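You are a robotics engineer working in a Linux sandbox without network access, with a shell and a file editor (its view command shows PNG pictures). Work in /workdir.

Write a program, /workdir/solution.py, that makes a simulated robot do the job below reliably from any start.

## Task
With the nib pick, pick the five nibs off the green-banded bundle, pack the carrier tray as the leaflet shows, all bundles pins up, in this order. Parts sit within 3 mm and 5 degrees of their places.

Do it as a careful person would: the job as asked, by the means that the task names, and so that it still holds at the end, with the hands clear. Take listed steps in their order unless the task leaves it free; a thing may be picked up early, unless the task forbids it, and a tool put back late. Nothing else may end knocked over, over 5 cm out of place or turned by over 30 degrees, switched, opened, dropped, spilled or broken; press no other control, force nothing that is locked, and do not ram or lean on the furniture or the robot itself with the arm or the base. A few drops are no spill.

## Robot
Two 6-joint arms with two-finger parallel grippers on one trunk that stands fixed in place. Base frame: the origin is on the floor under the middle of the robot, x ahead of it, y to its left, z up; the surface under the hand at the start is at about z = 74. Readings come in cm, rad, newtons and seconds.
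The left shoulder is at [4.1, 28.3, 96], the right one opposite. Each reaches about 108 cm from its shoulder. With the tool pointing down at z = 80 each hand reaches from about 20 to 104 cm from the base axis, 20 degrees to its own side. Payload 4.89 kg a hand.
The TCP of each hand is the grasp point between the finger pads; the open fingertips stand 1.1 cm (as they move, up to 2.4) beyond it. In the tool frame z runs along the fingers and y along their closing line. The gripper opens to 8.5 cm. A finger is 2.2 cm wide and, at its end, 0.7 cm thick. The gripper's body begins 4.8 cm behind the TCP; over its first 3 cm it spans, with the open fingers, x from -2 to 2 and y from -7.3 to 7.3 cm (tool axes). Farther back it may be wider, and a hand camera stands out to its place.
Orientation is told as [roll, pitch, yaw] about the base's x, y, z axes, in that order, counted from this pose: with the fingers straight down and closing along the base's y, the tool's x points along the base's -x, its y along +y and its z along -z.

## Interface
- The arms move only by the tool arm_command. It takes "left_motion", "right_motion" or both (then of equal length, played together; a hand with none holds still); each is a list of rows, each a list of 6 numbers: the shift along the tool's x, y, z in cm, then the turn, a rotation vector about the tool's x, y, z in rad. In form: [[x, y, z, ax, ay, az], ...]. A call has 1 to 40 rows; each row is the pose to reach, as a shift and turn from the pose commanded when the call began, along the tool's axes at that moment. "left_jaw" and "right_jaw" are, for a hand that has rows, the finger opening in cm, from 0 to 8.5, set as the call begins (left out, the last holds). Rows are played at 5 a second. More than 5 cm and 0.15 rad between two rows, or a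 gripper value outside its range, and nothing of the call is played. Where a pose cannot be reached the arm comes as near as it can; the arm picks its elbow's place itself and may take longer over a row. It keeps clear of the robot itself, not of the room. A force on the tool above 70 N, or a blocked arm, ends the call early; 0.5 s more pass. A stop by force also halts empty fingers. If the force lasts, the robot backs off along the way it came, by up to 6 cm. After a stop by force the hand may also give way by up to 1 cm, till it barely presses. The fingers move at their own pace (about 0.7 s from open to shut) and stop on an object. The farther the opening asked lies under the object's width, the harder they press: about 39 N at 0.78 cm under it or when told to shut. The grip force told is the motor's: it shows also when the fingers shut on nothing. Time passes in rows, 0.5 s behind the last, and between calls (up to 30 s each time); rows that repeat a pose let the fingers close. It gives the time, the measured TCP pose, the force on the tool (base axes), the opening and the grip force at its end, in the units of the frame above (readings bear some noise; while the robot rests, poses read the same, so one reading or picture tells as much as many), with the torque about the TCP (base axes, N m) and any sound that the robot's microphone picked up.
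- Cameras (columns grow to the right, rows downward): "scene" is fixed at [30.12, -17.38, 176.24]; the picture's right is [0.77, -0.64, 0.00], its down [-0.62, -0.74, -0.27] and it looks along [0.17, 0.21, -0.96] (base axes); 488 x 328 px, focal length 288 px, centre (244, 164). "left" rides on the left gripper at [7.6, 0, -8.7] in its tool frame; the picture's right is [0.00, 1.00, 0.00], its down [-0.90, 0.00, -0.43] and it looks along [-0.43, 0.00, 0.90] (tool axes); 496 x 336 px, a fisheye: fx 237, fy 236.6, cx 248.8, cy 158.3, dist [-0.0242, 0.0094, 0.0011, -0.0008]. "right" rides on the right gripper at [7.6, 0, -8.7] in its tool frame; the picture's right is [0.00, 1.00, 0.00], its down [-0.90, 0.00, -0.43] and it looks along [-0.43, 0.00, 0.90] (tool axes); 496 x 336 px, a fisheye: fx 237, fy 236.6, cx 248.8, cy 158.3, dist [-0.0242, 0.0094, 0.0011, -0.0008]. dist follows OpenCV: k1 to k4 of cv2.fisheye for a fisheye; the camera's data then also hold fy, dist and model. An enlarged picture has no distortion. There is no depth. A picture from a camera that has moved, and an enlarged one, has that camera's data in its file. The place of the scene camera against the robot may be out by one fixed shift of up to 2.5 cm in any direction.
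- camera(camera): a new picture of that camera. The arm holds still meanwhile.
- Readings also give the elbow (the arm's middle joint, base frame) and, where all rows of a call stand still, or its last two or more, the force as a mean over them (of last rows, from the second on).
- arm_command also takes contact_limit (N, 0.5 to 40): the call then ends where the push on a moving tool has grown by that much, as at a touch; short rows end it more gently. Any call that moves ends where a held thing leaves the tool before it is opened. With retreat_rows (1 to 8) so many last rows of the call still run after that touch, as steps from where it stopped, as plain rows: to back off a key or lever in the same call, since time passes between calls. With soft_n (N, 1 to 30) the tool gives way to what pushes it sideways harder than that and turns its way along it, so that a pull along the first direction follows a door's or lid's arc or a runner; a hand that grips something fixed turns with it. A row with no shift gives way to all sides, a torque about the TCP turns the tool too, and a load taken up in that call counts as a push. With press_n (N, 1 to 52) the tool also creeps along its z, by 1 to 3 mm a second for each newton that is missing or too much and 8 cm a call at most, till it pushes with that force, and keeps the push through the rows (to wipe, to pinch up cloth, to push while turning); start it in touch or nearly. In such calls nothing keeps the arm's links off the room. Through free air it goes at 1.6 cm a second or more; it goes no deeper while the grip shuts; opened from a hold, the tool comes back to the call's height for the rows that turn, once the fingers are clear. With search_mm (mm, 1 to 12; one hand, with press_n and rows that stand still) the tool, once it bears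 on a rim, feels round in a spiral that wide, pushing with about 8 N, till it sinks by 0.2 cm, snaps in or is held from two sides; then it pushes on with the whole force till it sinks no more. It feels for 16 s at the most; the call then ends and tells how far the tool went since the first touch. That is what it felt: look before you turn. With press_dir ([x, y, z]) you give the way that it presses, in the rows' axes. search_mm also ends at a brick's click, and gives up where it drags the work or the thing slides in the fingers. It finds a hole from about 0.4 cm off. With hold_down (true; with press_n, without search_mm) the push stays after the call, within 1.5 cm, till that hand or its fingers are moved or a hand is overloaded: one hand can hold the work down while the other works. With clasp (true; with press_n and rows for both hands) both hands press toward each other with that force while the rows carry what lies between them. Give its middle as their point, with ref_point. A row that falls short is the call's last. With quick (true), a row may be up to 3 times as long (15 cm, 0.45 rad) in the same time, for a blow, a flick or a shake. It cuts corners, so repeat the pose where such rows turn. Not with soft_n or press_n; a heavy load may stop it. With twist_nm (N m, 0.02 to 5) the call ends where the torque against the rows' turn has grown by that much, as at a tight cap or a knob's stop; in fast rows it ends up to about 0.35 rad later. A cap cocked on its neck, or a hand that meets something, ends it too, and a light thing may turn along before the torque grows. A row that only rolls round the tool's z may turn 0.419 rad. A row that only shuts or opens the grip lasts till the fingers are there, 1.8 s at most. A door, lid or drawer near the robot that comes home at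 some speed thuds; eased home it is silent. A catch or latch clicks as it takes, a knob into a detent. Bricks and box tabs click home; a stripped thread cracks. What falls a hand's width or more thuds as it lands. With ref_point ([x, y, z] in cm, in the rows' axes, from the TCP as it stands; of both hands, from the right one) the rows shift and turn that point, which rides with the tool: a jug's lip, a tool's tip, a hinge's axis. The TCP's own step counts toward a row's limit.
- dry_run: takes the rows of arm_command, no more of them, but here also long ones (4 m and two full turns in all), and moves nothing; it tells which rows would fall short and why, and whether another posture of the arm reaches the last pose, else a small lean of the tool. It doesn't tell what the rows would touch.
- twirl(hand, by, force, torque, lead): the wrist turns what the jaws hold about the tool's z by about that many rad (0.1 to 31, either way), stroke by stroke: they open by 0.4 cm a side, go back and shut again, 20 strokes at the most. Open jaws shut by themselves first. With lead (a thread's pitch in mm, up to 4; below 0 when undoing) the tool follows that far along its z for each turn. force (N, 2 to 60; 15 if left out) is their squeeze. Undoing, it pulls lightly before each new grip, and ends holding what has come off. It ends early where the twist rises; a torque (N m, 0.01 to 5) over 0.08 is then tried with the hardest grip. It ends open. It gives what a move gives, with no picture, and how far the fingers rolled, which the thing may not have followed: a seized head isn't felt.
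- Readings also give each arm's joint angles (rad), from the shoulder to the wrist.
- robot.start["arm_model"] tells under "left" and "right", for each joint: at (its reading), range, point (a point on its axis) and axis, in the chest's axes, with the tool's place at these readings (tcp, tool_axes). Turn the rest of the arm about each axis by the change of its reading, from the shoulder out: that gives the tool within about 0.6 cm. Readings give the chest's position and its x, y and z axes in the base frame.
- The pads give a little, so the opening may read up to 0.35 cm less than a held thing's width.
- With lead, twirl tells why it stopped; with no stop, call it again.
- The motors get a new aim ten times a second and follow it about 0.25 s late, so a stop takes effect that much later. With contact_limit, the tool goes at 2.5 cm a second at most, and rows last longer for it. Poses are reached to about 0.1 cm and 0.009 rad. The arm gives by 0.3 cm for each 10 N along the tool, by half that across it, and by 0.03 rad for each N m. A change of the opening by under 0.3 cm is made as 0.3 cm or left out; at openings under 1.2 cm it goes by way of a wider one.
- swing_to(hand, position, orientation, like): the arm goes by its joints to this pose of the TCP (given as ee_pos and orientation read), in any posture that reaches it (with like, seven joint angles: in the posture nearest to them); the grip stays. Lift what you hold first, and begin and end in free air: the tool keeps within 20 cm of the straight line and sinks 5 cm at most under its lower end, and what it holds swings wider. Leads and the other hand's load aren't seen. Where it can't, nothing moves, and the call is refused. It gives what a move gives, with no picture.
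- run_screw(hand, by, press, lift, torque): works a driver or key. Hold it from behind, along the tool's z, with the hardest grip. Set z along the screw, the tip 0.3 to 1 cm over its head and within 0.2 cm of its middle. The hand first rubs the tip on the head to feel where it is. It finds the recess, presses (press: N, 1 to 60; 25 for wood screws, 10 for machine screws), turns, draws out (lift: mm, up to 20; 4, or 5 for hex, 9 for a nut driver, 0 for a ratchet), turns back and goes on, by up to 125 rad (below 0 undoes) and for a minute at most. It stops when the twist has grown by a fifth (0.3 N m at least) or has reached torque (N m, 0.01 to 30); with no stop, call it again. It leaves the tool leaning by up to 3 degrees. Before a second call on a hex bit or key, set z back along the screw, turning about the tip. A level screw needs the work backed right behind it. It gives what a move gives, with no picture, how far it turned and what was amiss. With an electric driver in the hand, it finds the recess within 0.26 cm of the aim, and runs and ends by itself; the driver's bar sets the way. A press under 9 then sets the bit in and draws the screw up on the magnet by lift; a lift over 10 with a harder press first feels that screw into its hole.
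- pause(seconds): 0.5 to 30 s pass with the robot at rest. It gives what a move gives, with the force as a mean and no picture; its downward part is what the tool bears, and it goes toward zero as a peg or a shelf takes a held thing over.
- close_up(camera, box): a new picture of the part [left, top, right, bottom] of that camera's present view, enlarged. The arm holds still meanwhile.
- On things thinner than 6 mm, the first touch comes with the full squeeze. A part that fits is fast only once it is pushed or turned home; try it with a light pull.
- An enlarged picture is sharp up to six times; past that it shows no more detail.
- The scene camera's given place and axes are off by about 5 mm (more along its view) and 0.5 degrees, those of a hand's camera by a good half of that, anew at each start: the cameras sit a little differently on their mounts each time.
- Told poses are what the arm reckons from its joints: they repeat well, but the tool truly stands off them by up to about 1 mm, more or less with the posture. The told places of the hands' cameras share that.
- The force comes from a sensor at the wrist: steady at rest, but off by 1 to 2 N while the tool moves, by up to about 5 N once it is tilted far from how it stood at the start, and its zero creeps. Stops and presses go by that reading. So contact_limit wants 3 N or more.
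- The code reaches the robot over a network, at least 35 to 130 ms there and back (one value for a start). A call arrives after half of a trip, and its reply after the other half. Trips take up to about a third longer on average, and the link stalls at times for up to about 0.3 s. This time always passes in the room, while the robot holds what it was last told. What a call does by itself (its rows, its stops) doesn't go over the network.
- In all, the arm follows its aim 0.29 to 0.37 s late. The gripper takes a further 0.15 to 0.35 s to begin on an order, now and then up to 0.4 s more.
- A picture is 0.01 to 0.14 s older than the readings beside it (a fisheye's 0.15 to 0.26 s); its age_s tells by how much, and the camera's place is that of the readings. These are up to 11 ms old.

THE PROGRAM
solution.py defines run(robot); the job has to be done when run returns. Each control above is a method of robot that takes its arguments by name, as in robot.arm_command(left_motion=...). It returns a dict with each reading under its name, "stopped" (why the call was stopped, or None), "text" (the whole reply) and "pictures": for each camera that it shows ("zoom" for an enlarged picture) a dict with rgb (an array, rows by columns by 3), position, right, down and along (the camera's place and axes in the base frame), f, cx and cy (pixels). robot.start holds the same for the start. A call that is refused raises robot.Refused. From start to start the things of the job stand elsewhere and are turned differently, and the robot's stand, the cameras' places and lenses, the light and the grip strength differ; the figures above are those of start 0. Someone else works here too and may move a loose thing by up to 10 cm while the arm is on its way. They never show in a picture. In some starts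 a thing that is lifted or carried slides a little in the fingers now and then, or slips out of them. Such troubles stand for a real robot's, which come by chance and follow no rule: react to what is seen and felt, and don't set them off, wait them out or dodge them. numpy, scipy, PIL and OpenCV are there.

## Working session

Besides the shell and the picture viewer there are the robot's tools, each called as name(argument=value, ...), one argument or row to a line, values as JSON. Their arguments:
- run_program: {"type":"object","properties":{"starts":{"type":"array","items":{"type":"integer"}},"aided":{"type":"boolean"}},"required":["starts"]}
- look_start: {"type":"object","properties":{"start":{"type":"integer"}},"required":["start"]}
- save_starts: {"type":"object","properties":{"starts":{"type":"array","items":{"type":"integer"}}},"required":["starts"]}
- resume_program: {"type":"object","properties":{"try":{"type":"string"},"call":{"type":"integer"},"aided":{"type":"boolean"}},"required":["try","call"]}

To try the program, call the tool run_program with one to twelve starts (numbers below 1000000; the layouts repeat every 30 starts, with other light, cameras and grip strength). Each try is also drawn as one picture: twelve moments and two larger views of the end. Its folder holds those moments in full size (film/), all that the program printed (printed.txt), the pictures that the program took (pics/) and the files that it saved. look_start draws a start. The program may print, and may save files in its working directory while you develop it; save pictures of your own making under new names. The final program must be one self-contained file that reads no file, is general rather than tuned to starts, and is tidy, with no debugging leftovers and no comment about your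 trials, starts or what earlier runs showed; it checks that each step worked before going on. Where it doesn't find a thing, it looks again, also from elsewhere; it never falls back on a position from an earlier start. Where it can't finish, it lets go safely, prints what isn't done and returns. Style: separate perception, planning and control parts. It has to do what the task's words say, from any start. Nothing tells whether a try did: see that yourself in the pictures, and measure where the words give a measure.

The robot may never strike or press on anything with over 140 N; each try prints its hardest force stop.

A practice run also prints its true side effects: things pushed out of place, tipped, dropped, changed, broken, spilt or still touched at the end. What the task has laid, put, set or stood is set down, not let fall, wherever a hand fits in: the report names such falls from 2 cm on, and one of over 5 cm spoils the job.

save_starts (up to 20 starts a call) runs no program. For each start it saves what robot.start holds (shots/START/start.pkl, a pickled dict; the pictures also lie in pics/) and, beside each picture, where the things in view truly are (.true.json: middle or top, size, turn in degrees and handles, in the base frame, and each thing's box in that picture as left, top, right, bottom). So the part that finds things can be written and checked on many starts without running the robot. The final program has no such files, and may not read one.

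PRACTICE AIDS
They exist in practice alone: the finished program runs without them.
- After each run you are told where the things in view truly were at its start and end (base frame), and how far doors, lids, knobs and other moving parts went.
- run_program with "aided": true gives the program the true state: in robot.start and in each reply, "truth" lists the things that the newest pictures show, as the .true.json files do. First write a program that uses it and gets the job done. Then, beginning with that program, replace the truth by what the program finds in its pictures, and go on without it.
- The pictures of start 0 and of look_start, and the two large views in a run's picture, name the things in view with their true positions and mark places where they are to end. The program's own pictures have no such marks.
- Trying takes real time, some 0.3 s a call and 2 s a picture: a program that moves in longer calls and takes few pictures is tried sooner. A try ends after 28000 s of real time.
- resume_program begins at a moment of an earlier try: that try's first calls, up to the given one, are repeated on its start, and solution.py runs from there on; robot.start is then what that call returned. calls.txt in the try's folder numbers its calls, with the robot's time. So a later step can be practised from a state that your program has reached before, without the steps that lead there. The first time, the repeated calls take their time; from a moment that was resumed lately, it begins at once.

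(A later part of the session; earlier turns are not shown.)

run_program(
  starts=[210,211,212,213,214,215,216,217,218,219,220,221],
)

```text
start 210: the program ran to its end; ended at 1009 s after 512 calls; force stops 0; side effects: none; picture: runs/029_start210/film.png
truly, at the start (base frame, cm): nib pick middle [48.0, -6.2, 75.7], turned -90.0 degrees; green-banded bundle middle [46.0, 9.0, 76.0], turned 159.0 degrees; carrier tray middle [70.9, -1.4, 76.2], turned 40.0 degrees; slotted divider middle [66.9, 24.0, 76.3], turned -90.0 degrees; slotted divider middle [70.3, 24.0, 76.3], turned -90.0 degrees; slotted divider middle [73.7, 24.0, 76.3], turned -90.0 degrees; slotted divider middle [77.1, 24.0, 76.3], turned -90.0 degrees; picked tube bundle middle [49.3, 32.6, 76.3], turned -79.0 degrees; picked tube bundle middle [57.0, 33.5, 77.7], turned -44.0 degrees; picked tube bundle middle [50.5, 22.2, 76.3], turned 88.0 degrees; picked tube bundle middle [58.2, 23.1, 76.3], turned -86.0 degrees; picked tube bundle middle [47.8, -28.4, 77.7], turned 74.0 degrees; picked tube bundle middle [55.6, -27.8, 76.3], turned 97.0 degrees; picked tube bundle middle [48.5, -38.7, 76.3], turned -83.0 degrees; picked tube bundle middle [56.3, -38.2, 77.7], turned -166.0 degrees; dust hood middle [75.1, -26.3, 77.2], turned -83.0 degrees
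truly, at the end (base frame, cm): nib pick middle [48.0, -6.2, 75.7], turned -90.0 degrees; green-banded bundle middle [70.8, -1.4, 77.8], turned -2.0 degrees; carrier tray middle [70.9, -1.5, 76.2], turned 40.0 degrees; slotted divider middle [72.5, -3.4, 76.3], turned 40.0 degrees; slotted divider middle [69.2, 0.4, 76.3], turned 40.0 degrees; slotted divider middle [72.8, 0.1, 76.3], turned 130.0 degrees; slotted divider middle [69.0, -3.1, 76.3], turned 130.0 degrees; picked tube bundle middle [67.6, 2.3, 77.8], turned 30.0 degrees; picked tube bundle middle [71.5, 5.6, 77.8], turned -45.0 degrees; picked tube bundle middle [74.7, 1.8, 77.8], turned 31.0 degrees; picked tube bundle middle [63.7, -0.8, 77.8], turned 0.0 degrees; picked tube bundle middle [70.4, -8.6, 77.8], turned 74.0 degrees; picked tube bundle middle [77.8, -2.0, 77.8], turned -30.0 degrees; picked tube bundle middle [67.0, -4.6, 77.8], turned -60.0 degrees; picked tube bundle middle [74.2, -5.2, 77.8], turned -166.0 degrees; dust hood middle [70.9, -1.5, 80.5], turned -50.0 degrees
Could not yet pack the eight other bundles: the bundle is not where it was.
The job is done.

start 211: the program ran to its end; ended at 985 s after 528 calls; force stops 0; side effects: none; picture: runs/029_start211/film.png
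truly, at the start (base frame, cm): nib pick middle [58.0, -6.2, 75.7], turned -90.0 degrees; green-banded bundle middle [56.7, 8.4, 76.0], turned 176.0 degrees; carrier tray middle [78.8, 2.1, 76.2], turned -99.0 degrees; slotted divider middle [76.9, 24.0, 76.3], turned -90.0 degrees; slotted divider middle [80.3, 24.0, 76.3], turned -90.0 degrees; slotted divider middle [83.7, 24.0, 76.3], turned -90.0 degrees; slotted divider middle [87.1, 24.0, 76.3], turned -90.0 degrees; picked tube bundle middle [58.7, 33.5, 76.3], turned -85.0 degrees; picked tube bundle middle [66.4, 33.7, 77.7], turned -49.0 degrees; picked tube bundle middle [58.8, 23.1, 76.3], turned 83.0 degrees; picked tube bundle middle [66.6, 23.2, 76.3], turned -91.0 degrees; picked tube bundle middle [58.0, -23.9, 77.7], turned 68.0 degrees; picked tube bundle middle [65.8, -24.1, 76.3], turned 91.0 degrees; picked tube bundle middle [57.7, -34.2, 76.3], turned -89.0 degrees; picked tube bundle middle [65.5, -34.5, 77.7], turned -172.0 degrees; dust hood middle [85.6, -31.8, 77.2], turned -44.0 degrees
truly, at the end (base frame, cm): 
Could not yet pack the eight other bundles: the bundle slipped out of the left hand.
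The job is done.

start 212: the program ran to its end; ended at 1032 s after 528 calls; force stops 0; side effects: none; picture: runs/029_start212/film.png
truly, at the start (base frame, cm): nib pick middle [68.0, -11.2, 75.7], turned -90.0 degrees; green-banded bundle middle [69.8, 2.7, 76.0], turned -170.0 degrees; carrier tray middle [88.1, -4.3, 76.2], turned -139.0 degrees; slotted divider middle [85.3, 18.5, 75.9], turned -90.0 degrees; slotted divider middle [90.3, 19.0, 76.3], turned -90.0 degrees; slotted divider middle [93.7, 19.0, 76.3], turned -90.0 degrees; slotted divider middle [97.1, 19.2, 76.3], turned -90.0 degrees; picked tube bundle middle [68.4, 27.6, 76.3], turned -86.0 degrees; picked tube bundle middle [76.1, 27.6, 77.7], turned -51.0 degrees; picked tube bundle middle [68.2, 17.2, 76.3], turned 81.0 degrees; picked tube bundle middle [76.0, 17.1, 76.3], turned -93.0 degrees; picked tube bundle middle [68.8, -27.9, 77.7], turned 64.0 degrees; picked tube bundle middle [76.5, -28.7, 76.3], turned 87.0 degrees; picked tube bundle middle [67.6, -38.1, 76.3], turned -93.0 degrees; picked tube bundle middle [75.4, -39.0, 77.7], turned -176.0 degrees; dust hood middle [100.5, -34.8, 77.2], turned 80.0 degrees
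truly, at the end (base frame, cm): nib pick middle [68.0, -11.1, 75.7], turned -90.0 degrees; green-banded bundle middle [79.2, -2.7, 77.8], turned -15.0 degrees; carrier tray middle [79.2, -2.8, 76.2], turned -153.0 degrees; slotted divider middle [80.4, -5.1, 76.3], turned -153.0 degrees; slotted divider middle [78.2, -0.6, 76.3], turned -153.0 degrees; slotted divider middle [81.5, -1.7, 76.3], turned 117.0 degrees; slotted divider middle [77.0, -4.0, 76.3], turned 116.0 degrees; picked tube bundle middle [83.6, -0.5, 77.8], turned -14.0 degrees; picked tube bundle middle [81.5, 4.0, 77.8], turned -65.0 degrees; picked tube bundle middle [77.0, 1.7, 77.8], turned -14.0 degrees; picked tube bundle middle [72.4, -0.6, 77.8], turned -15.0 degrees; picked tube bundle middle [76.9, -9.6, 77.8], turned 49.0 degrees; picked tube bundle middle [85.9, -5.1, 77.8], turned -18.0 degrees; picked tube bundle middle [74.7, -5.3, 77.8], turned 75.0 degrees; picked tube bundle middle [81.6, -7.3, 77.8], turned 169.0 degrees; dust hood middle [79.3, -2.8, 80.5], turned 117.0 degrees
The job is done.

start 213: the program ran to its end; ended at 1024 s after 536 calls; force stops 0; side effects: none; picture: runs/029_start213/film.png
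truly, at the start (base frame, cm): nib pick middle [58.0, -16.2, 75.7], turned -90.0 degrees; green-banded bundle middle [60.1, -3.8, 76.0], turned 177.0 degrees; carrier tray middle [75.9, -10.6, 76.2], turned -80.0 degrees; slotted divider middle [73.9, 11.9, 75.9], turned -89.0 degrees; slotted divider middle [80.3, 14.0, 76.3], turned -90.0 degrees; slotted divider middle [83.7, 14.0, 76.3], turned -90.0 degrees; slotted divider middle [87.1, 14.0, 76.3], turned -90.0 degrees; picked tube bundle middle [57.9, 20.4, 76.3], turned -84.0 degrees; picked tube bundle middle [65.7, 20.7, 77.7], turned -49.0 degrees; picked tube bundle middle [58.2, 10.0, 76.3], turned 83.0 degrees; picked tube bundle middle [66.0, 10.2, 76.3], turned -91.0 degrees; picked tube bundle middle [58.5, -32.2, 77.7], turned 68.0 degrees; picked tube bundle middle [66.4, -32.4, 76.3], turned 91.0 degrees; picked tube bundle middle [58.2, -42.5, 76.3], turned -89.0 degrees; picked tube bundle middle [66.1, -42.8, 77.7], turned -172.0 degrees; dust hood middle [84.3, -40.5, 77.2], turned 171.0 degrees
truly, at the end (base frame, cm): nib pick middle [58.1, -16.0, 75.7], turned -90.0 degrees; green-banded bundle middle [73.9, -9.2, 77.8], turned -32.0 degrees; carrier tray middle [74.0, -9.1, 76.2], turned -80.0 degrees; slotted divider middle [74.4, -11.6, 76.3], turned -170.0 degrees; slotted divider middle [73.6, -6.7, 76.3], turned -170.0 degrees; slotted divider middle [76.5, -8.7, 76.3], turned 100.0 degrees; slotted divider middle [71.6, -9.6, 76.3], turned 100.0 degrees; picked tube bundle middle [73.2, -4.2, 77.8], turned -30.0 degrees; picked tube bundle middle [77.9, -3.3, 77.8], turned -79.0 degrees; picked tube bundle middle [68.2, -5.2, 77.8], turned -31.0 degrees; picked tube bundle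 middle [78.9, -8.3, 77.8], turned -31.0 degrees; picked tube bundle middle [74.8, -14.2, 77.8], turned 128.0 degrees; picked tube bundle middle [69.0, -10.1, 77.8], turned 59.0 degrees; picked tube bundle middle [79.7, -13.4, 77.8], turned 59.0 degrees; picked tube bundle middle [70.0, -14.9, 77.8], turned -112.0 degrees; dust hood middle [73.9, -9.2, 80.5], turned -170.0 degrees
The job is done.

start 214: the program ran to its end; ended at 970 s after 512 calls; force stops 0; side effects: none; picture: runs/029_start214/film.png
truly, at the start (base frame, cm): nib pick middle [48.0, 3.8, 75.7], turned -90.0 degrees; green-banded bundle middle [52.0, 13.9, 76.0], turned -179.0 degrees; carrier tray middle [69.0, 8.8, 76.2], turned 63.0 degrees; slotted divider middle [66.9, 34.0, 76.3], turned -90.0 degrees; slotted divider middle [70.3, 34.0, 76.3], turned -90.0 degrees; slotted divider middle [73.7, 34.0, 76.3], turned -90.0 degrees; slotted divider middle [77.1, 34.0, 76.3], turned -90.0 degrees; picked tube bundle middle [47.8, 44.7, 76.3], turned -81.0 degrees; picked tube bundle middle [55.5, 45.3, 77.7], turned -46.0 degrees; picked tube bundle middle [48.6, 34.3, 76.3], turned 86.0 degrees; picked tube bundle middle [56.3, 34.9, 76.3], turned -88.0 degrees; picked tube bundle middle [49.4, -14.4, 77.7], turned 70.0 degrees; picked tube bundle middle [57.2, -14.3, 76.3], turned 93.0 degrees; picked tube bundle middle [49.4, -24.7, 76.3], turned -87.0 degrees; picked tube bundle middle [57.3, -24.7, 77.7], turned -170.0 degrees; dust hood middle [76.5, -24.2, 77.2], turned -113.0 degrees
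truly, at the end (base frame, cm): nib pick middle [48.0, 3.8, 75.7], turned -90.0 degrees; green-banded bundle middle [68.9, 8.8, 77.8], turned -3.0 degrees; carrier tray middle [69.0, 8.8, 76.2], turned 63.0 degrees; slotted divider middle [71.3, 7.6, 76.3], turned -117.0 degrees; slotted divider middle [66.8, 9.9, 76.3], turned -117.0 degrees; slotted divider middle [70.2, 11.0, 76.3], turned -27.0 degrees; slotted divider middle [67.9, 6.6, 76.3], turned 153.0 degrees; picked tube bundle middle [71.3, 13.3, 77.8], turned -45.0 degrees; picked tube bundle middle [66.8, 15.6, 77.8], turned -35.0 degrees; picked tube bundle middle [64.5, 11.1, 77.8], turned -15.0 degrees; picked tube bundle middle [75.6, 11.0, 77.8], turned 39.0 degrees; picked tube bundle middle [66.7, 4.2, 77.8], turned 85.0 degrees; picked tube bundle middle [62.4, 6.6, 77.8], turned 15.0 degrees; picked tube bundle middle [73.5, 6.5, 77.8], turned -14.0 degrees; picked tube bundle middle [71.2, 2.1, 77.8], turned -157.0 degrees; dust hood middle [69.0, 8.8, 80.5], turned -27.0 degrees
Could not yet pick the nibs off the green bundle: the green bundle is not where it was.
The job is done.

start 215: the program ran to its end; ended at 1082 s after 551 calls; force stops 0; side effects: none; picture: runs/029_start215/film.png
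truly, at the start (base frame, cm): nib pick middle [63.0, 3.8, 75.7], turned -90.0 degrees; green-banded bundle middle [70.0, 11.6, 76.0], turned 153.0 degrees; carrier tray middle [86.4, 11.9, 76.2], turned -22.0 degrees; slotted divider middle [81.9, 34.0, 76.3], turned -90.0 degrees; slotted divider middle [85.3, 34.0, 76.3], turned -90.0 degrees; slotted divider middle [88.7, 34.0, 76.3], turned -90.0 degrees; slotted divider middle [92.1, 34.0, 76.3], turned -90.0 degrees; picked tube bundle middle [65.6, 43.2, 76.3], turned -87.0 degrees; picked tube bundle middle [73.4, 43.1, 77.7], turned -51.0 degrees; picked tube bundle middle [65.4, 32.8, 76.3], turned 81.0 degrees; picked tube bundle middle [73.2, 32.7, 76.3], turned -94.0 degrees; picked tube bundle middle [63.1, -13.9, 77.7], turned 66.0 degrees; picked tube bundle middle [70.9, -14.4, 76.3], turned 89.0 degrees; picked tube bundle middle [62.4, -24.2, 76.3], turned -91.0 degrees; picked tube bundle middle [70.2, -24.8, 77.7], turned -174.0 degrees; dust hood middle [90.8, -14.8, 77.2], turned -92.0 degrees
truly, at the end (base frame, cm): nib pick middle [62.9, 3.8, 75.7], turned -90.0 degrees; green-banded bundle middle [78.6, 5.9, 77.8], turned -129.0 degrees; carrier tray middle [78.5, 5.8, 76.2], turned -37.0 degrees; slotted divider middle [80.5, 4.3, 76.3], turned 53.0 degrees; slotted divider middle [76.4, 7.3, 76.3], turned 53.0 degrees; slotted divider middle [80.0, 7.8, 76.3], turned -37.0 degrees; slotted divider middle [77.0, 3.8, 76.3], turned -37.0 degrees; picked tube bundle middle [74.4, 8.8, 77.8], turned 15.0 degrees; picked tube bundle middle [77.5, 12.9, 77.8], turned -38.0 degrees; picked tube bundle middle [81.4, 9.9, 77.8], turned 12.0 degrees; picked tube bundle middle [85.4,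 6.9, 77.8], turned 14.0 degrees; picked tube bundle middle [75.4, 1.8, 77.8], turned 80.0 degrees; picked tube bundle middle [71.4, 4.8, 77.8], turned 13.0 degrees; picked tube bundle middle [82.4, 2.8, 77.8], turned 13.0 degrees; picked tube bundle middle [79.7, -1.1, 77.8], turned -157.0 degrees; dust hood middle [78.6, 5.8, 80.5], turned -37.0 degrees
Could not yet put the green bundle in the middle: the green bundle slipped out of the left hand.
The job is done.

start 216: the program ran to its end; ended at 825 s after 290 calls; force stops 0; side effects: none; picture: runs/029_start216/film.png
truly, at the start (base frame, cm): nib pick middle [68.0, -6.2, 75.7], turned -90.0 degrees; green-banded bundle middle [67.7, 8.8, 76.0], turned 161.0 degrees; carrier tray middle [82.3, 2.3, 76.2], turned -87.0 degrees; slotted divider middle [86.9, 24.0, 76.3], turned -90.0 degrees; slotted divider middle [100.6, 23.6, 75.9], turned -79.0 degrees; slotted divider middle [93.7, 24.0, 76.3], turned -90.0 degrees; slotted divider middle [97.1, 24.0, 76.3], turned -90.0 degrees; picked tube bundle middle [69.4, 34.4, 76.3], turned -81.0 degrees; picked tube bundle middle [77.1, 35.0, 77.7], turned -46.0 degrees; picked tube bundle middle [70.2, 24.0, 76.3], turned 86.0 degrees; picked tube bundle middle [77.9, 24.6, 76.3], turned -88.0 degrees; picked tube bundle middle [67.8, -24.3, 77.7], turned 73.0 degrees; picked tube bundle middle [75.6, -23.8, 76.3], turned 96.0 degrees; picked tube bundle middle [68.5, -34.6, 76.3], turned -84.0 degrees; picked tube bundle middle [76.3, -34.2, 77.7], turned -167.0 degrees; dust hood middle [94.7, -18.8, 77.2], turned -173.0 degrees
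truly, at the end (base frame, cm): nib pick middle [68.0, -6.1, 75.7], turned -90.0 degrees; green-banded bundle middle [66.5, 10.9, 77.4], turned 30.0 degrees; carrier tray middle [79.3, 2.4, 76.2], turned -87.0 degrees; slotted divider middle [79.4, -0.1, 76.3], turned 3.0 degrees; slotted divider middle [100.6, 23.6, 75.9], turned -79.0 degrees; slotted divider middle [93.7, 24.0, 76.3], turned -90.0 degrees; slotted divider middle [97.1, 24.0, 76.3], turned -90.0 degrees; picked tube bundle middle [69.4, 34.4, 76.3], turned -81.0 degrees; picked tube bundle middle [77.1, 35.0, 77.7], turned -46.0 degrees; picked tube bundle middle [70.2, 24.0, 76.3], turned 86.0 degrees; picked tube bundle middle [77.9, 24.6, 76.3], turned -88.0 degrees; picked tube bundle middle [67.8, -24.3, 77.7], turned 73.0 degrees; picked tube bundle middle [75.6, -23.8, 76.3], turned 96.0 degrees; picked tube bundle middle [68.5, -34.6, 76.3], turned -84.0 degrees; picked tube bundle middle [76.3, -34.2, 77.7], turned -167.0 degrees; dust hood middle [94.7, -18.8, 77.2], turned -173.0 degrees
Could not yet fit the dividers: the left hand has no way to grasp the divider.
Could not yet fit the dividers: the left hand has no way to grasp the divider.
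Could not yet fit the dividers: the left hand has no way to grasp the divider.
Could not yet fit the dividers: the left hand has no way to grasp the divider.
Could not yet fit the dividers: the left hand has no way to grasp the divider.
Could not yet fit the dividers: the left hand has no way to grasp the divider.
Could not yet fit the dividers: the left hand has no way to grasp the divider.
Could not yet fit the dividers: the left hand has no way to grasp the divider.
Could not yet fit the dividers: the left hand has no way to grasp the divider.
Could not yet fit the dividers: the left hand has no way to grasp the divider.
Not done: fit the dividers; put the green bundle in the middle; pack the eight other bundles; fit the hood; leave the pick on its rest

start 217: the program ran to its end; ended at 1072 s after 536 calls; force stops 0; side effects: none; picture: runs/029_start217/film.png
truly, at the start (base frame, cm): nib pick middle [58.0, -11.2, 75.7], turned -90.0 degrees; green-banded bundle middle [58.0, 0.0, 76.0], turned -162.0 degrees; carrier tray middle [78.6, -2.2, 76.2], turned -89.0 degrees; slotted divider middle [76.9, 19.0, 76.3], turned -90.0 degrees; slotted divider middle [91.7, 16.8, 75.9], turned -77.0 degrees; slotted divider middle [83.7, 19.0, 76.3], turned -90.0 degrees; slotted divider middle [87.1, 19.0, 76.3], turned -90.0 degrees; picked tube bundle middle [59.6, 26.5, 76.3], turned -84.0 degrees; picked tube bundle middle [67.4, 26.7, 77.7], turned -49.0 degrees; picked tube bundle middle [59.8, 16.1, 76.3], turned 83.0 degrees; picked tube bundle middle [67.6, 16.2, 76.3], turned -91.0 degrees; picked tube bundle middle [58.5, -28.6, 77.7], turned 70.0 degrees; picked tube bundle middle [66.3, -28.6, 76.3], turned 93.0 degrees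; picked tube bundle middle [58.4, -38.9, 76.3], turned -87.0 degrees; picked tube bundle middle [66.3, -39.0, 77.7], turned -170.0 degrees; dust hood middle [85.5, -25.7, 77.2], turned 75.0 degrees
truly, at the end (base frame, cm): nib pick middle [58.0, -11.1, 75.7], turned -90.0 degrees; green-banded bundle middle [78.6, -2.1, 77.8], turned -47.0 degrees; carrier tray middle [78.6, -2.2, 76.2], turned -89.0 degrees; slotted divider middle [78.7, -4.7, 76.3], turned 1.0 degrees; slotted divider middle [78.6, 0.3, 76.3], turned 1.0 degrees; slotted divider middle [81.1, -2.1, 76.3], turned -89.0 degrees; slotted divider middle [76.1, -2.2, 76.3], turned -89.0 degrees; picked tube bundle middle [78.5, 2.9, 77.8], turned -45.0 degrees; picked tube bundle middle [73.5, 2.7, 77.8], turned -95.0 degrees; picked tube bundle middle [83.4, 2.9, 77.8], turned -46.0 degrees; picked tube bundle middle [83.6, -2.2, 77.8], turned 134.0 degrees; picked tube bundle middle [73.7, -7.3, 77.8], turned 115.0 degrees; picked tube bundle middle [73.6, -2.3, 77.8], turned 45.0 degrees; picked tube bundle middle [83.7, -7.1, 77.8], turned 45.0 degrees; picked tube bundle middle [78.8, -7.1, 77.8], turned -125.0 degrees; dust hood middle [78.7, -2.2, 80.5], turned 91.0 degrees
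Could not yet fit the dividers: the divider slipped out of the left hand.
Could not yet pack the eight other bundles: the bundle does not go into its place.
Could not yet pack the eight other bundles: the left hand was stopped on its way: fell short.
The job is done.

start 218: the program ran to its end; ended at 1082 s after 550 calls; force stops 0; side effects: none; picture: runs/029_start218/film.png
truly, at the start (base frame, cm): nib pick middle [63.0, -11.2, 75.7], turned -90.0 degrees; green-banded bundle middle [62.0, 8.3, 76.0], turned -178.0 degrees; carrier tray middle [87.7, -5.7, 76.2], turned -82.0 degrees; slotted divider middle [80.5, 18.2, 75.9], turned -91.0 degrees; slotted divider middle [85.3, 19.0, 76.3], turned -90.0 degrees; slotted divider middle [88.7, 19.0, 76.3], turned -90.0 degrees; slotted divider middle [92.1, 19.0, 76.3], turned -90.0 degrees; picked tube bundle middle [63.7, 30.4, 76.3], turned -83.0 degrees; picked tube bundle middle [71.5, 30.8, 77.7], turned -47.0 degrees; picked tube bundle middle [64.2, 20.0, 76.3], turned 84.0 degrees; picked tube bundle middle [72.0, 20.4, 76.3], turned -90.0 degrees; picked tube bundle middle [64.2, -29.8, 77.7], turned 63.0 degrees; picked tube bundle middle [72.0, -30.7, 76.3], turned 86.0 degrees; picked tube bundle middle [63.0, -40.1, 76.3], turned -94.0 degrees; picked tube bundle middle [70.8, -41.0, 77.7], turned -177.0 degrees; dust hood middle [89.3, -30.9, 77.2], turned -97.0 degrees
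truly, at the end (base frame, cm): nib pick middle [63.1, -11.2, 75.7], turned -90.0 degrees; green-banded bundle middle [78.6, -1.2, 77.8], turned -29.0 degrees; carrier tray middle [78.7, -1.2, 76.2], turned -81.0 degrees; slotted divider middle [79.1, -3.6, 76.3], turned 9.0 degrees; slotted divider middle [78.3, 1.3, 76.3], turned 9.0 degrees; slotted divider middle [81.1, -0.8, 76.3], turned -81.0 degrees; slotted divider middle [76.2, -1.6, 76.3], turned -81.0 degrees; picked tube bundle middle [77.9, 3.7, 77.8], turned -31.0 degrees; picked tube bundle middle [83.0, 4.7, 77.8], turned -75.0 degrees; picked tube bundle middle [72.9, 2.9, 77.8], turned 1.0 degrees; picked tube bundle middle [83.7, -0.4, 77.8], turned -34.0 degrees; picked tube bundle middle [79.5, -6.2, 77.8], turned 123.0 degrees; picked tube bundle middle [73.8, -2.1, 77.8], turned 60.0 degrees; picked tube bundle middle [84.4, -5.4, 77.8], turned 57.0 degrees; picked tube bundle middle [74.5, -6.9, 77.8], turned -118.0 degrees; dust hood middle [78.7, -1.2, 80.5], turned -81.0 degrees
Could not yet pack the eight other bundles: the bundle is not where it was.
The job is done.

start 219: the program ran to its end; ended at 1044 s after 529 calls; force stops 0; side effects: none; picture: runs/029_start219/film.png
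truly, at the start (base frame, cm): nib pick middle [58.0, -11.2, 75.7], turned -90.0 degrees; green-banded bundle middle [56.2, 3.8, 76.0], turned 141.0 degrees; carrier tray middle [77.7, -5.4, 76.2], turned 15.0 degrees; slotted divider middle [76.9, 19.0, 76.3], turned -90.0 degrees; slotted divider middle [80.3, 19.0, 76.3], turned -90.0 degrees; slotted divider middle [83.7, 19.0, 76.3], turned -90.0 degrees; slotted divider middle [87.1, 19.0, 76.3], turned -90.0 degrees; picked tube bundle middle [60.7, 33.4, 76.3], turned -92.0 degrees; picked tube bundle middle [68.5, 32.6, 77.7], turned -57.0 degrees; picked tube bundle middle [59.5, 23.1, 76.3], turned 75.0 degrees; picked tube bundle middle [67.2, 22.2, 76.3], turned -99.0 degrees; picked tube bundle middle [59.5, -31.6, 77.7], turned 69.0 degrees; picked tube bundle middle [67.3, -31.7, 76.3], turned 92.0 degrees; picked tube bundle middle [59.3, -41.9, 76.3], turned -88.0 degrees; picked tube bundle middle [67.1, -42.1, 77.7], turned -171.0 degrees; dust hood middle [86.8, -27.8, 77.2], turned -92.0 degrees
truly, at the end (base frame, cm): nib pick middle [58.0, -11.2, 75.7], turned -90.0 degrees; green-banded bundle middle [77.7, -5.4, 77.8], turned -30.0 degrees; carrier tray middle [77.7, -5.4, 76.2], turned 15.0 degrees; slotted divider middle [78.4, -7.9, 76.3], turned 15.0 degrees; slotted divider middle [77.1, -3.0, 76.3], turned 15.0 degrees; slotted divider middle [80.1, -4.8, 76.3], turned -75.0 degrees; slotted divider middle [75.3, -6.1, 76.3], turned -75.0 degrees; picked tube bundle middle [71.5, -1.9, 77.8], turned -31.0 degrees; picked tube bundle middle [81.2, 0.8, 77.8], turned -87.0 degrees; picked tube bundle middle [76.3, -0.5, 77.8], turned -30.0 degrees; picked tube bundle middle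 [82.4, -4.0, 77.8], turned -30.0 degrees; picked tube bundle middle [74.3, -11.7, 77.8], turned 129.0 degrees; picked tube bundle middle [72.9, -6.9, 77.8], turned 61.0 degrees; picked tube bundle middle [83.8, -9.1, 77.8], turned 60.0 degrees; picked tube bundle middle [79.0, -10.3, 77.8], turned -112.0 degrees; dust hood middle [77.7, -5.4, 80.5], turned -75.0 degrees
Could not yet put the green bundle in the middle: the green bundle is not where it was.
Could not yet pack the eight other bundles: the bundle slipped out of the left hand.
The job is done.

start 220: the program ran to its end; ended at 1489 s after 716 calls; force stops 0; side effects: none; picture: runs/029_start220/film.png
truly, at the start (base frame, cm): nib pick middle [63.0, -1.2, 75.7], turned -90.0 degrees; green-banded bundle middle [63.6, 15.3, 76.0], turned 171.0 degrees; carrier tray middle [87.4, 5.3, 76.2], turned 32.0 degrees; slotted divider middle [81.9, 29.0, 76.3], turned -90.0 degrees; slotted divider middle [85.3, 29.0, 76.3], turned -90.0 degrees; slotted divider middle [88.7, 29.0, 76.3], turned -90.0 degrees; slotted divider middle [92.1, 29.0, 76.3], turned -90.0 degrees; picked tube bundle middle [64.0, 37.8, 76.3], turned -82.0 degrees; picked tube bundle middle [71.7, 38.4, 77.7], turned -46.0 degrees; picked tube bundle middle [64.6, 27.5, 76.3], turned 85.0 degrees; picked tube bundle middle [72.4, 27.9, 76.3], turned -89.0 degrees; picked tube bundle middle [66.3, -21.4, 77.7], turned 65.0 degrees; picked tube bundle middle [74.1, -22.0, 76.3], turned 88.0 degrees; picked tube bundle middle [65.4, -31.7, 76.3], turned -92.0 degrees; picked tube bundle middle [73.3, -32.4, 77.7], turned -175.0 degrees; dust hood middle [96.6, -27.4, 77.2], turned 91.0 degrees
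truly, at the end (base frame, cm): nib pick middle [63.0, -1.2, 75.7], turned -90.0 degrees; green-banded bundle middle [78.4, -0.7, 77.8], turned -45.0 degrees; carrier tray middle [78.4, -0.8, 76.2], turned 32.0 degrees; slotted divider middle [79.8, -2.9, 76.3], turned -147.0 degrees; slotted divider middle [77.1, 1.3, 76.3], turned -147.0 degrees; slotted divider middle [80.5, 0.6, 76.3], turned 122.0 degrees; slotted divider middle [76.3, -2.1, 76.3], turned 122.0 degrees; picked tube bundle middle [71.6, 0.8, 77.8], turned -15.0 degrees; picked tube bundle middle [80.0, 6.1, 77.8], turned 129.0 degrees; picked tube bundle middle [75.7, 3.5, 77.8], turned -75.0 degrees; picked tube bundle middle [82.7, 1.8, 77.8], turned 57.0 degrees; picked tube bundle middle [76.9, -7.7, 77.8], turned 51.0 degrees; picked tube bundle middle [85.3, -2.4, 77.8], turned -14.0 degrees; picked tube bundle middle [74.1, -3.5, 77.8], turned -14.0 degrees; picked tube bundle middle [81.2, -5.1, 77.8], turned 170.0 degrees; dust hood middle [78.5, -0.8, 80.5], turned -148.0 degrees
Could not yet pack the eight other bundles: the bundle slipped out of the left hand.
Could not yet pack the eight other bundles: the bundle slipped out of the left hand.
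Could not yet pack the eight other bundles: the bundle slipped out of the left hand.
Could not yet pack the eight other bundles: the bundle had to be drawn free.
Could not yet pack the eight other bundles: the bundle slipped out of the left hand.
Could not yet pack the eight other bundles: the bundle is not where it was.
Could not yet pack the eight other bundles: the fingers did not close on the bundle.
Could not yet fit the hood: the hood slipped out of the right hand.
Could not yet fit the hood: the hood does not go into its place.
The job is done.

start 221: the program ran to its end; ended at 974 s after 502 calls; force stops 0; side effects: none; picture: runs/029_start221/film.png
truly, at the start (base frame, cm): nib pick middle [53.0, -11.2, 75.7], turned -90.0 degrees; green-banded bundle middle [52.4, 3.7, 76.0], turned -170.0 degrees; carrier tray middle [71.2, -7.4, 76.2], turned 80.0 degrees; slotted divider middle [71.9, 19.0, 76.3], turned -90.0 degrees; slotted divider middle [75.3, 19.0, 76.3], turned -90.0 degrees; slotted divider middle [78.7, 19.0, 76.3], turned -90.0 degrees; slotted divider middle [82.1, 19.0, 76.3], turned -90.0 degrees; picked tube bundle middle [53.2, 31.6, 76.3], turned -78.0 degrees; picked tube bundle middle [60.9, 32.6, 77.7], turned -43.0 degrees; picked tube bundle middle [54.5, 21.2, 76.3], turned 89.0 degrees; picked tube bundle middle [62.3, 22.3, 76.3], turned -85.0 degrees; picked tube bundle middle [52.8, -33.0, 77.7], turned 73.0 degrees; picked tube bundle middle [60.6, -32.5, 76.3], turned 96.0 degrees; picked tube bundle middle [53.3, -43.3, 76.3], turned -84.0 degrees; picked tube bundle middle [61.2, -42.9, 77.7], turned -167.0 degrees; dust hood middle [80.5, -34.3, 77.2], turned -102.0 degrees
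truly, at the end (base frame, cm): nib pick middle [53.1, -11.2, 75.7], turned -90.0 degrees; green-banded bundle middle [71.2, -7.3, 77.8], turned -61.0 degrees; carrier tray middle [71.2, -7.4, 76.2], turned 80.0 degrees; slotted divider middle [73.7, -7.8, 76.3], turned -100.0 degrees; slotted divider middle [68.8, -6.9, 76.3], turned -100.0 degrees; slotted divider middle [71.7, -4.9, 76.3], turned -10.0 degrees; slotted divider middle [70.8, -9.8, 76.3], turned -10.0 degrees; picked tube bundle middle [72.1, -2.4, 77.8], turned -30.0 degrees; picked tube bundle middle [67.3, -1.5, 77.8], turned -103.0 degrees; picked tube bundle middle [77.0, -3.3, 77.8], turned -60.0 degrees; picked tube bundle middle [66.3, -6.4, 77.8], turned -57.0 degrees; picked tube bundle middle [75.3, -13.3, 77.8], turned 103.0 degrees; picked tube bundle middle [76.0, -8.3, 77.8], turned 30.0 degrees; picked tube bundle middle [65.4, -11.5, 77.8], turned 0.0 degrees; picked tube bundle middle [70.4, -12.3, 77.8], turned -138.0 degrees; dust hood middle [71.2, -7.4, 80.5], turned -100.0 degrees
The job is done.
```

View /workdir/runs/029_start211/film.png

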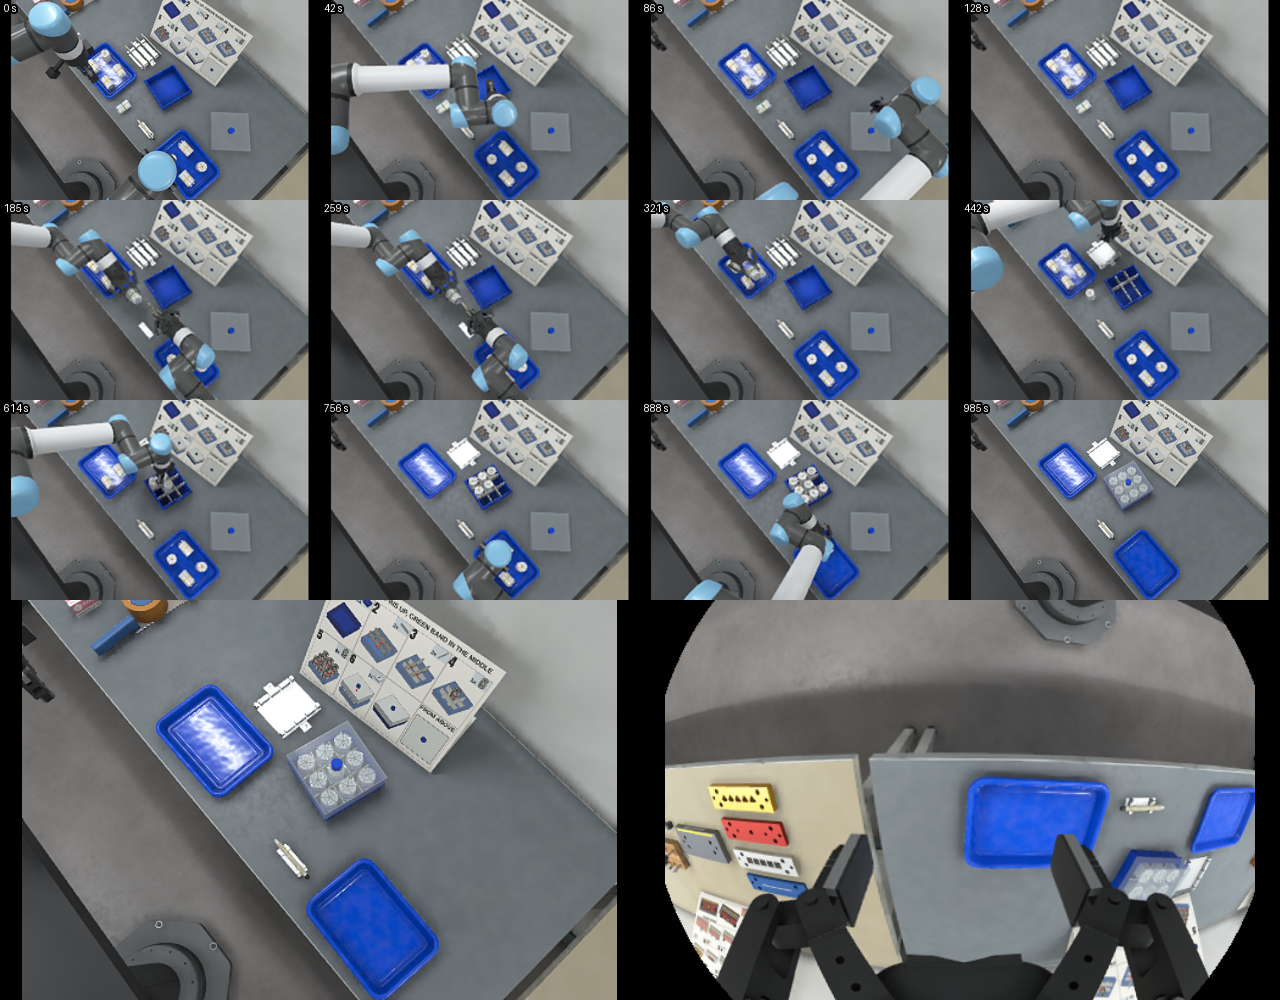

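View /workdir/runs/029_start216/film.png

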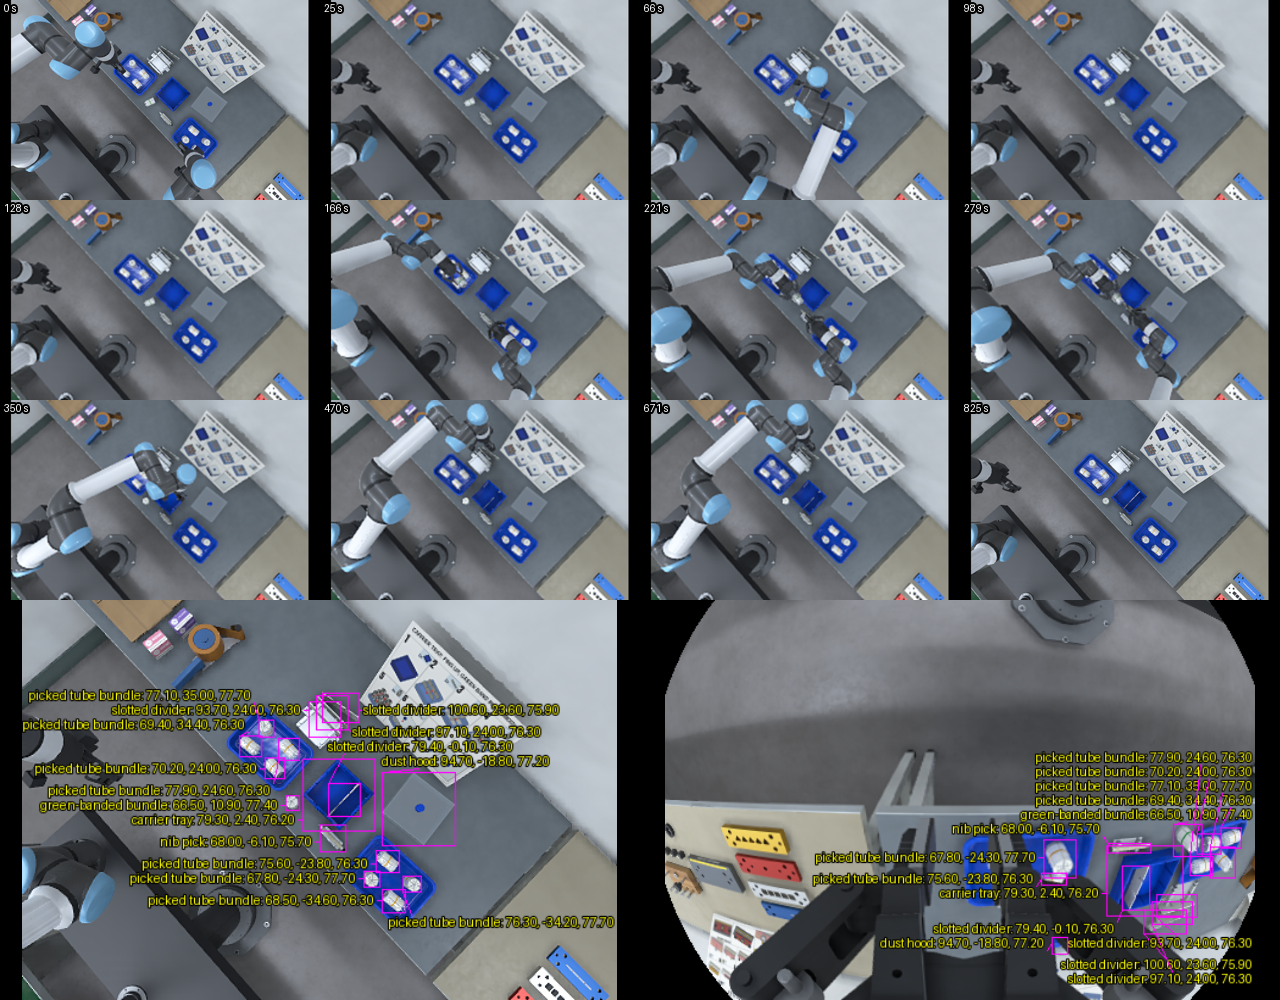

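```bash
cd /workdir; ls runs/029_start216 runs/029_start216/pics | head -20; cat runs/029_start216/printed.txt | head -5; df -h /workdir | tail -1
```

```text
runs/029_start216:
calls.txt
film
film.png
pics
printed.txt
solution.py

runs/029_start216/pics:
000_left.json
000_left.png
000_right.json
000_right.png
000_scene.json
000_scene.png
003_zoom.json
003_zoom.png
006_zoom.json
006_zoom.png
010_zoom.json
Could not yet fit the dividers: the left hand has no way to grasp the divider.
Could not yet fit the dividers: the left hand has no way to grasp the divider.
Could not yet fit the dividers: the left hand has no way to grasp the divider.
Could not yet fit the dividers: the left hand has no way to grasp the divider.
Could not yet fit the dividers: the left hand has no way to grasp the divider.
/dev/vda        252G  7.9G   74G  10% /
```

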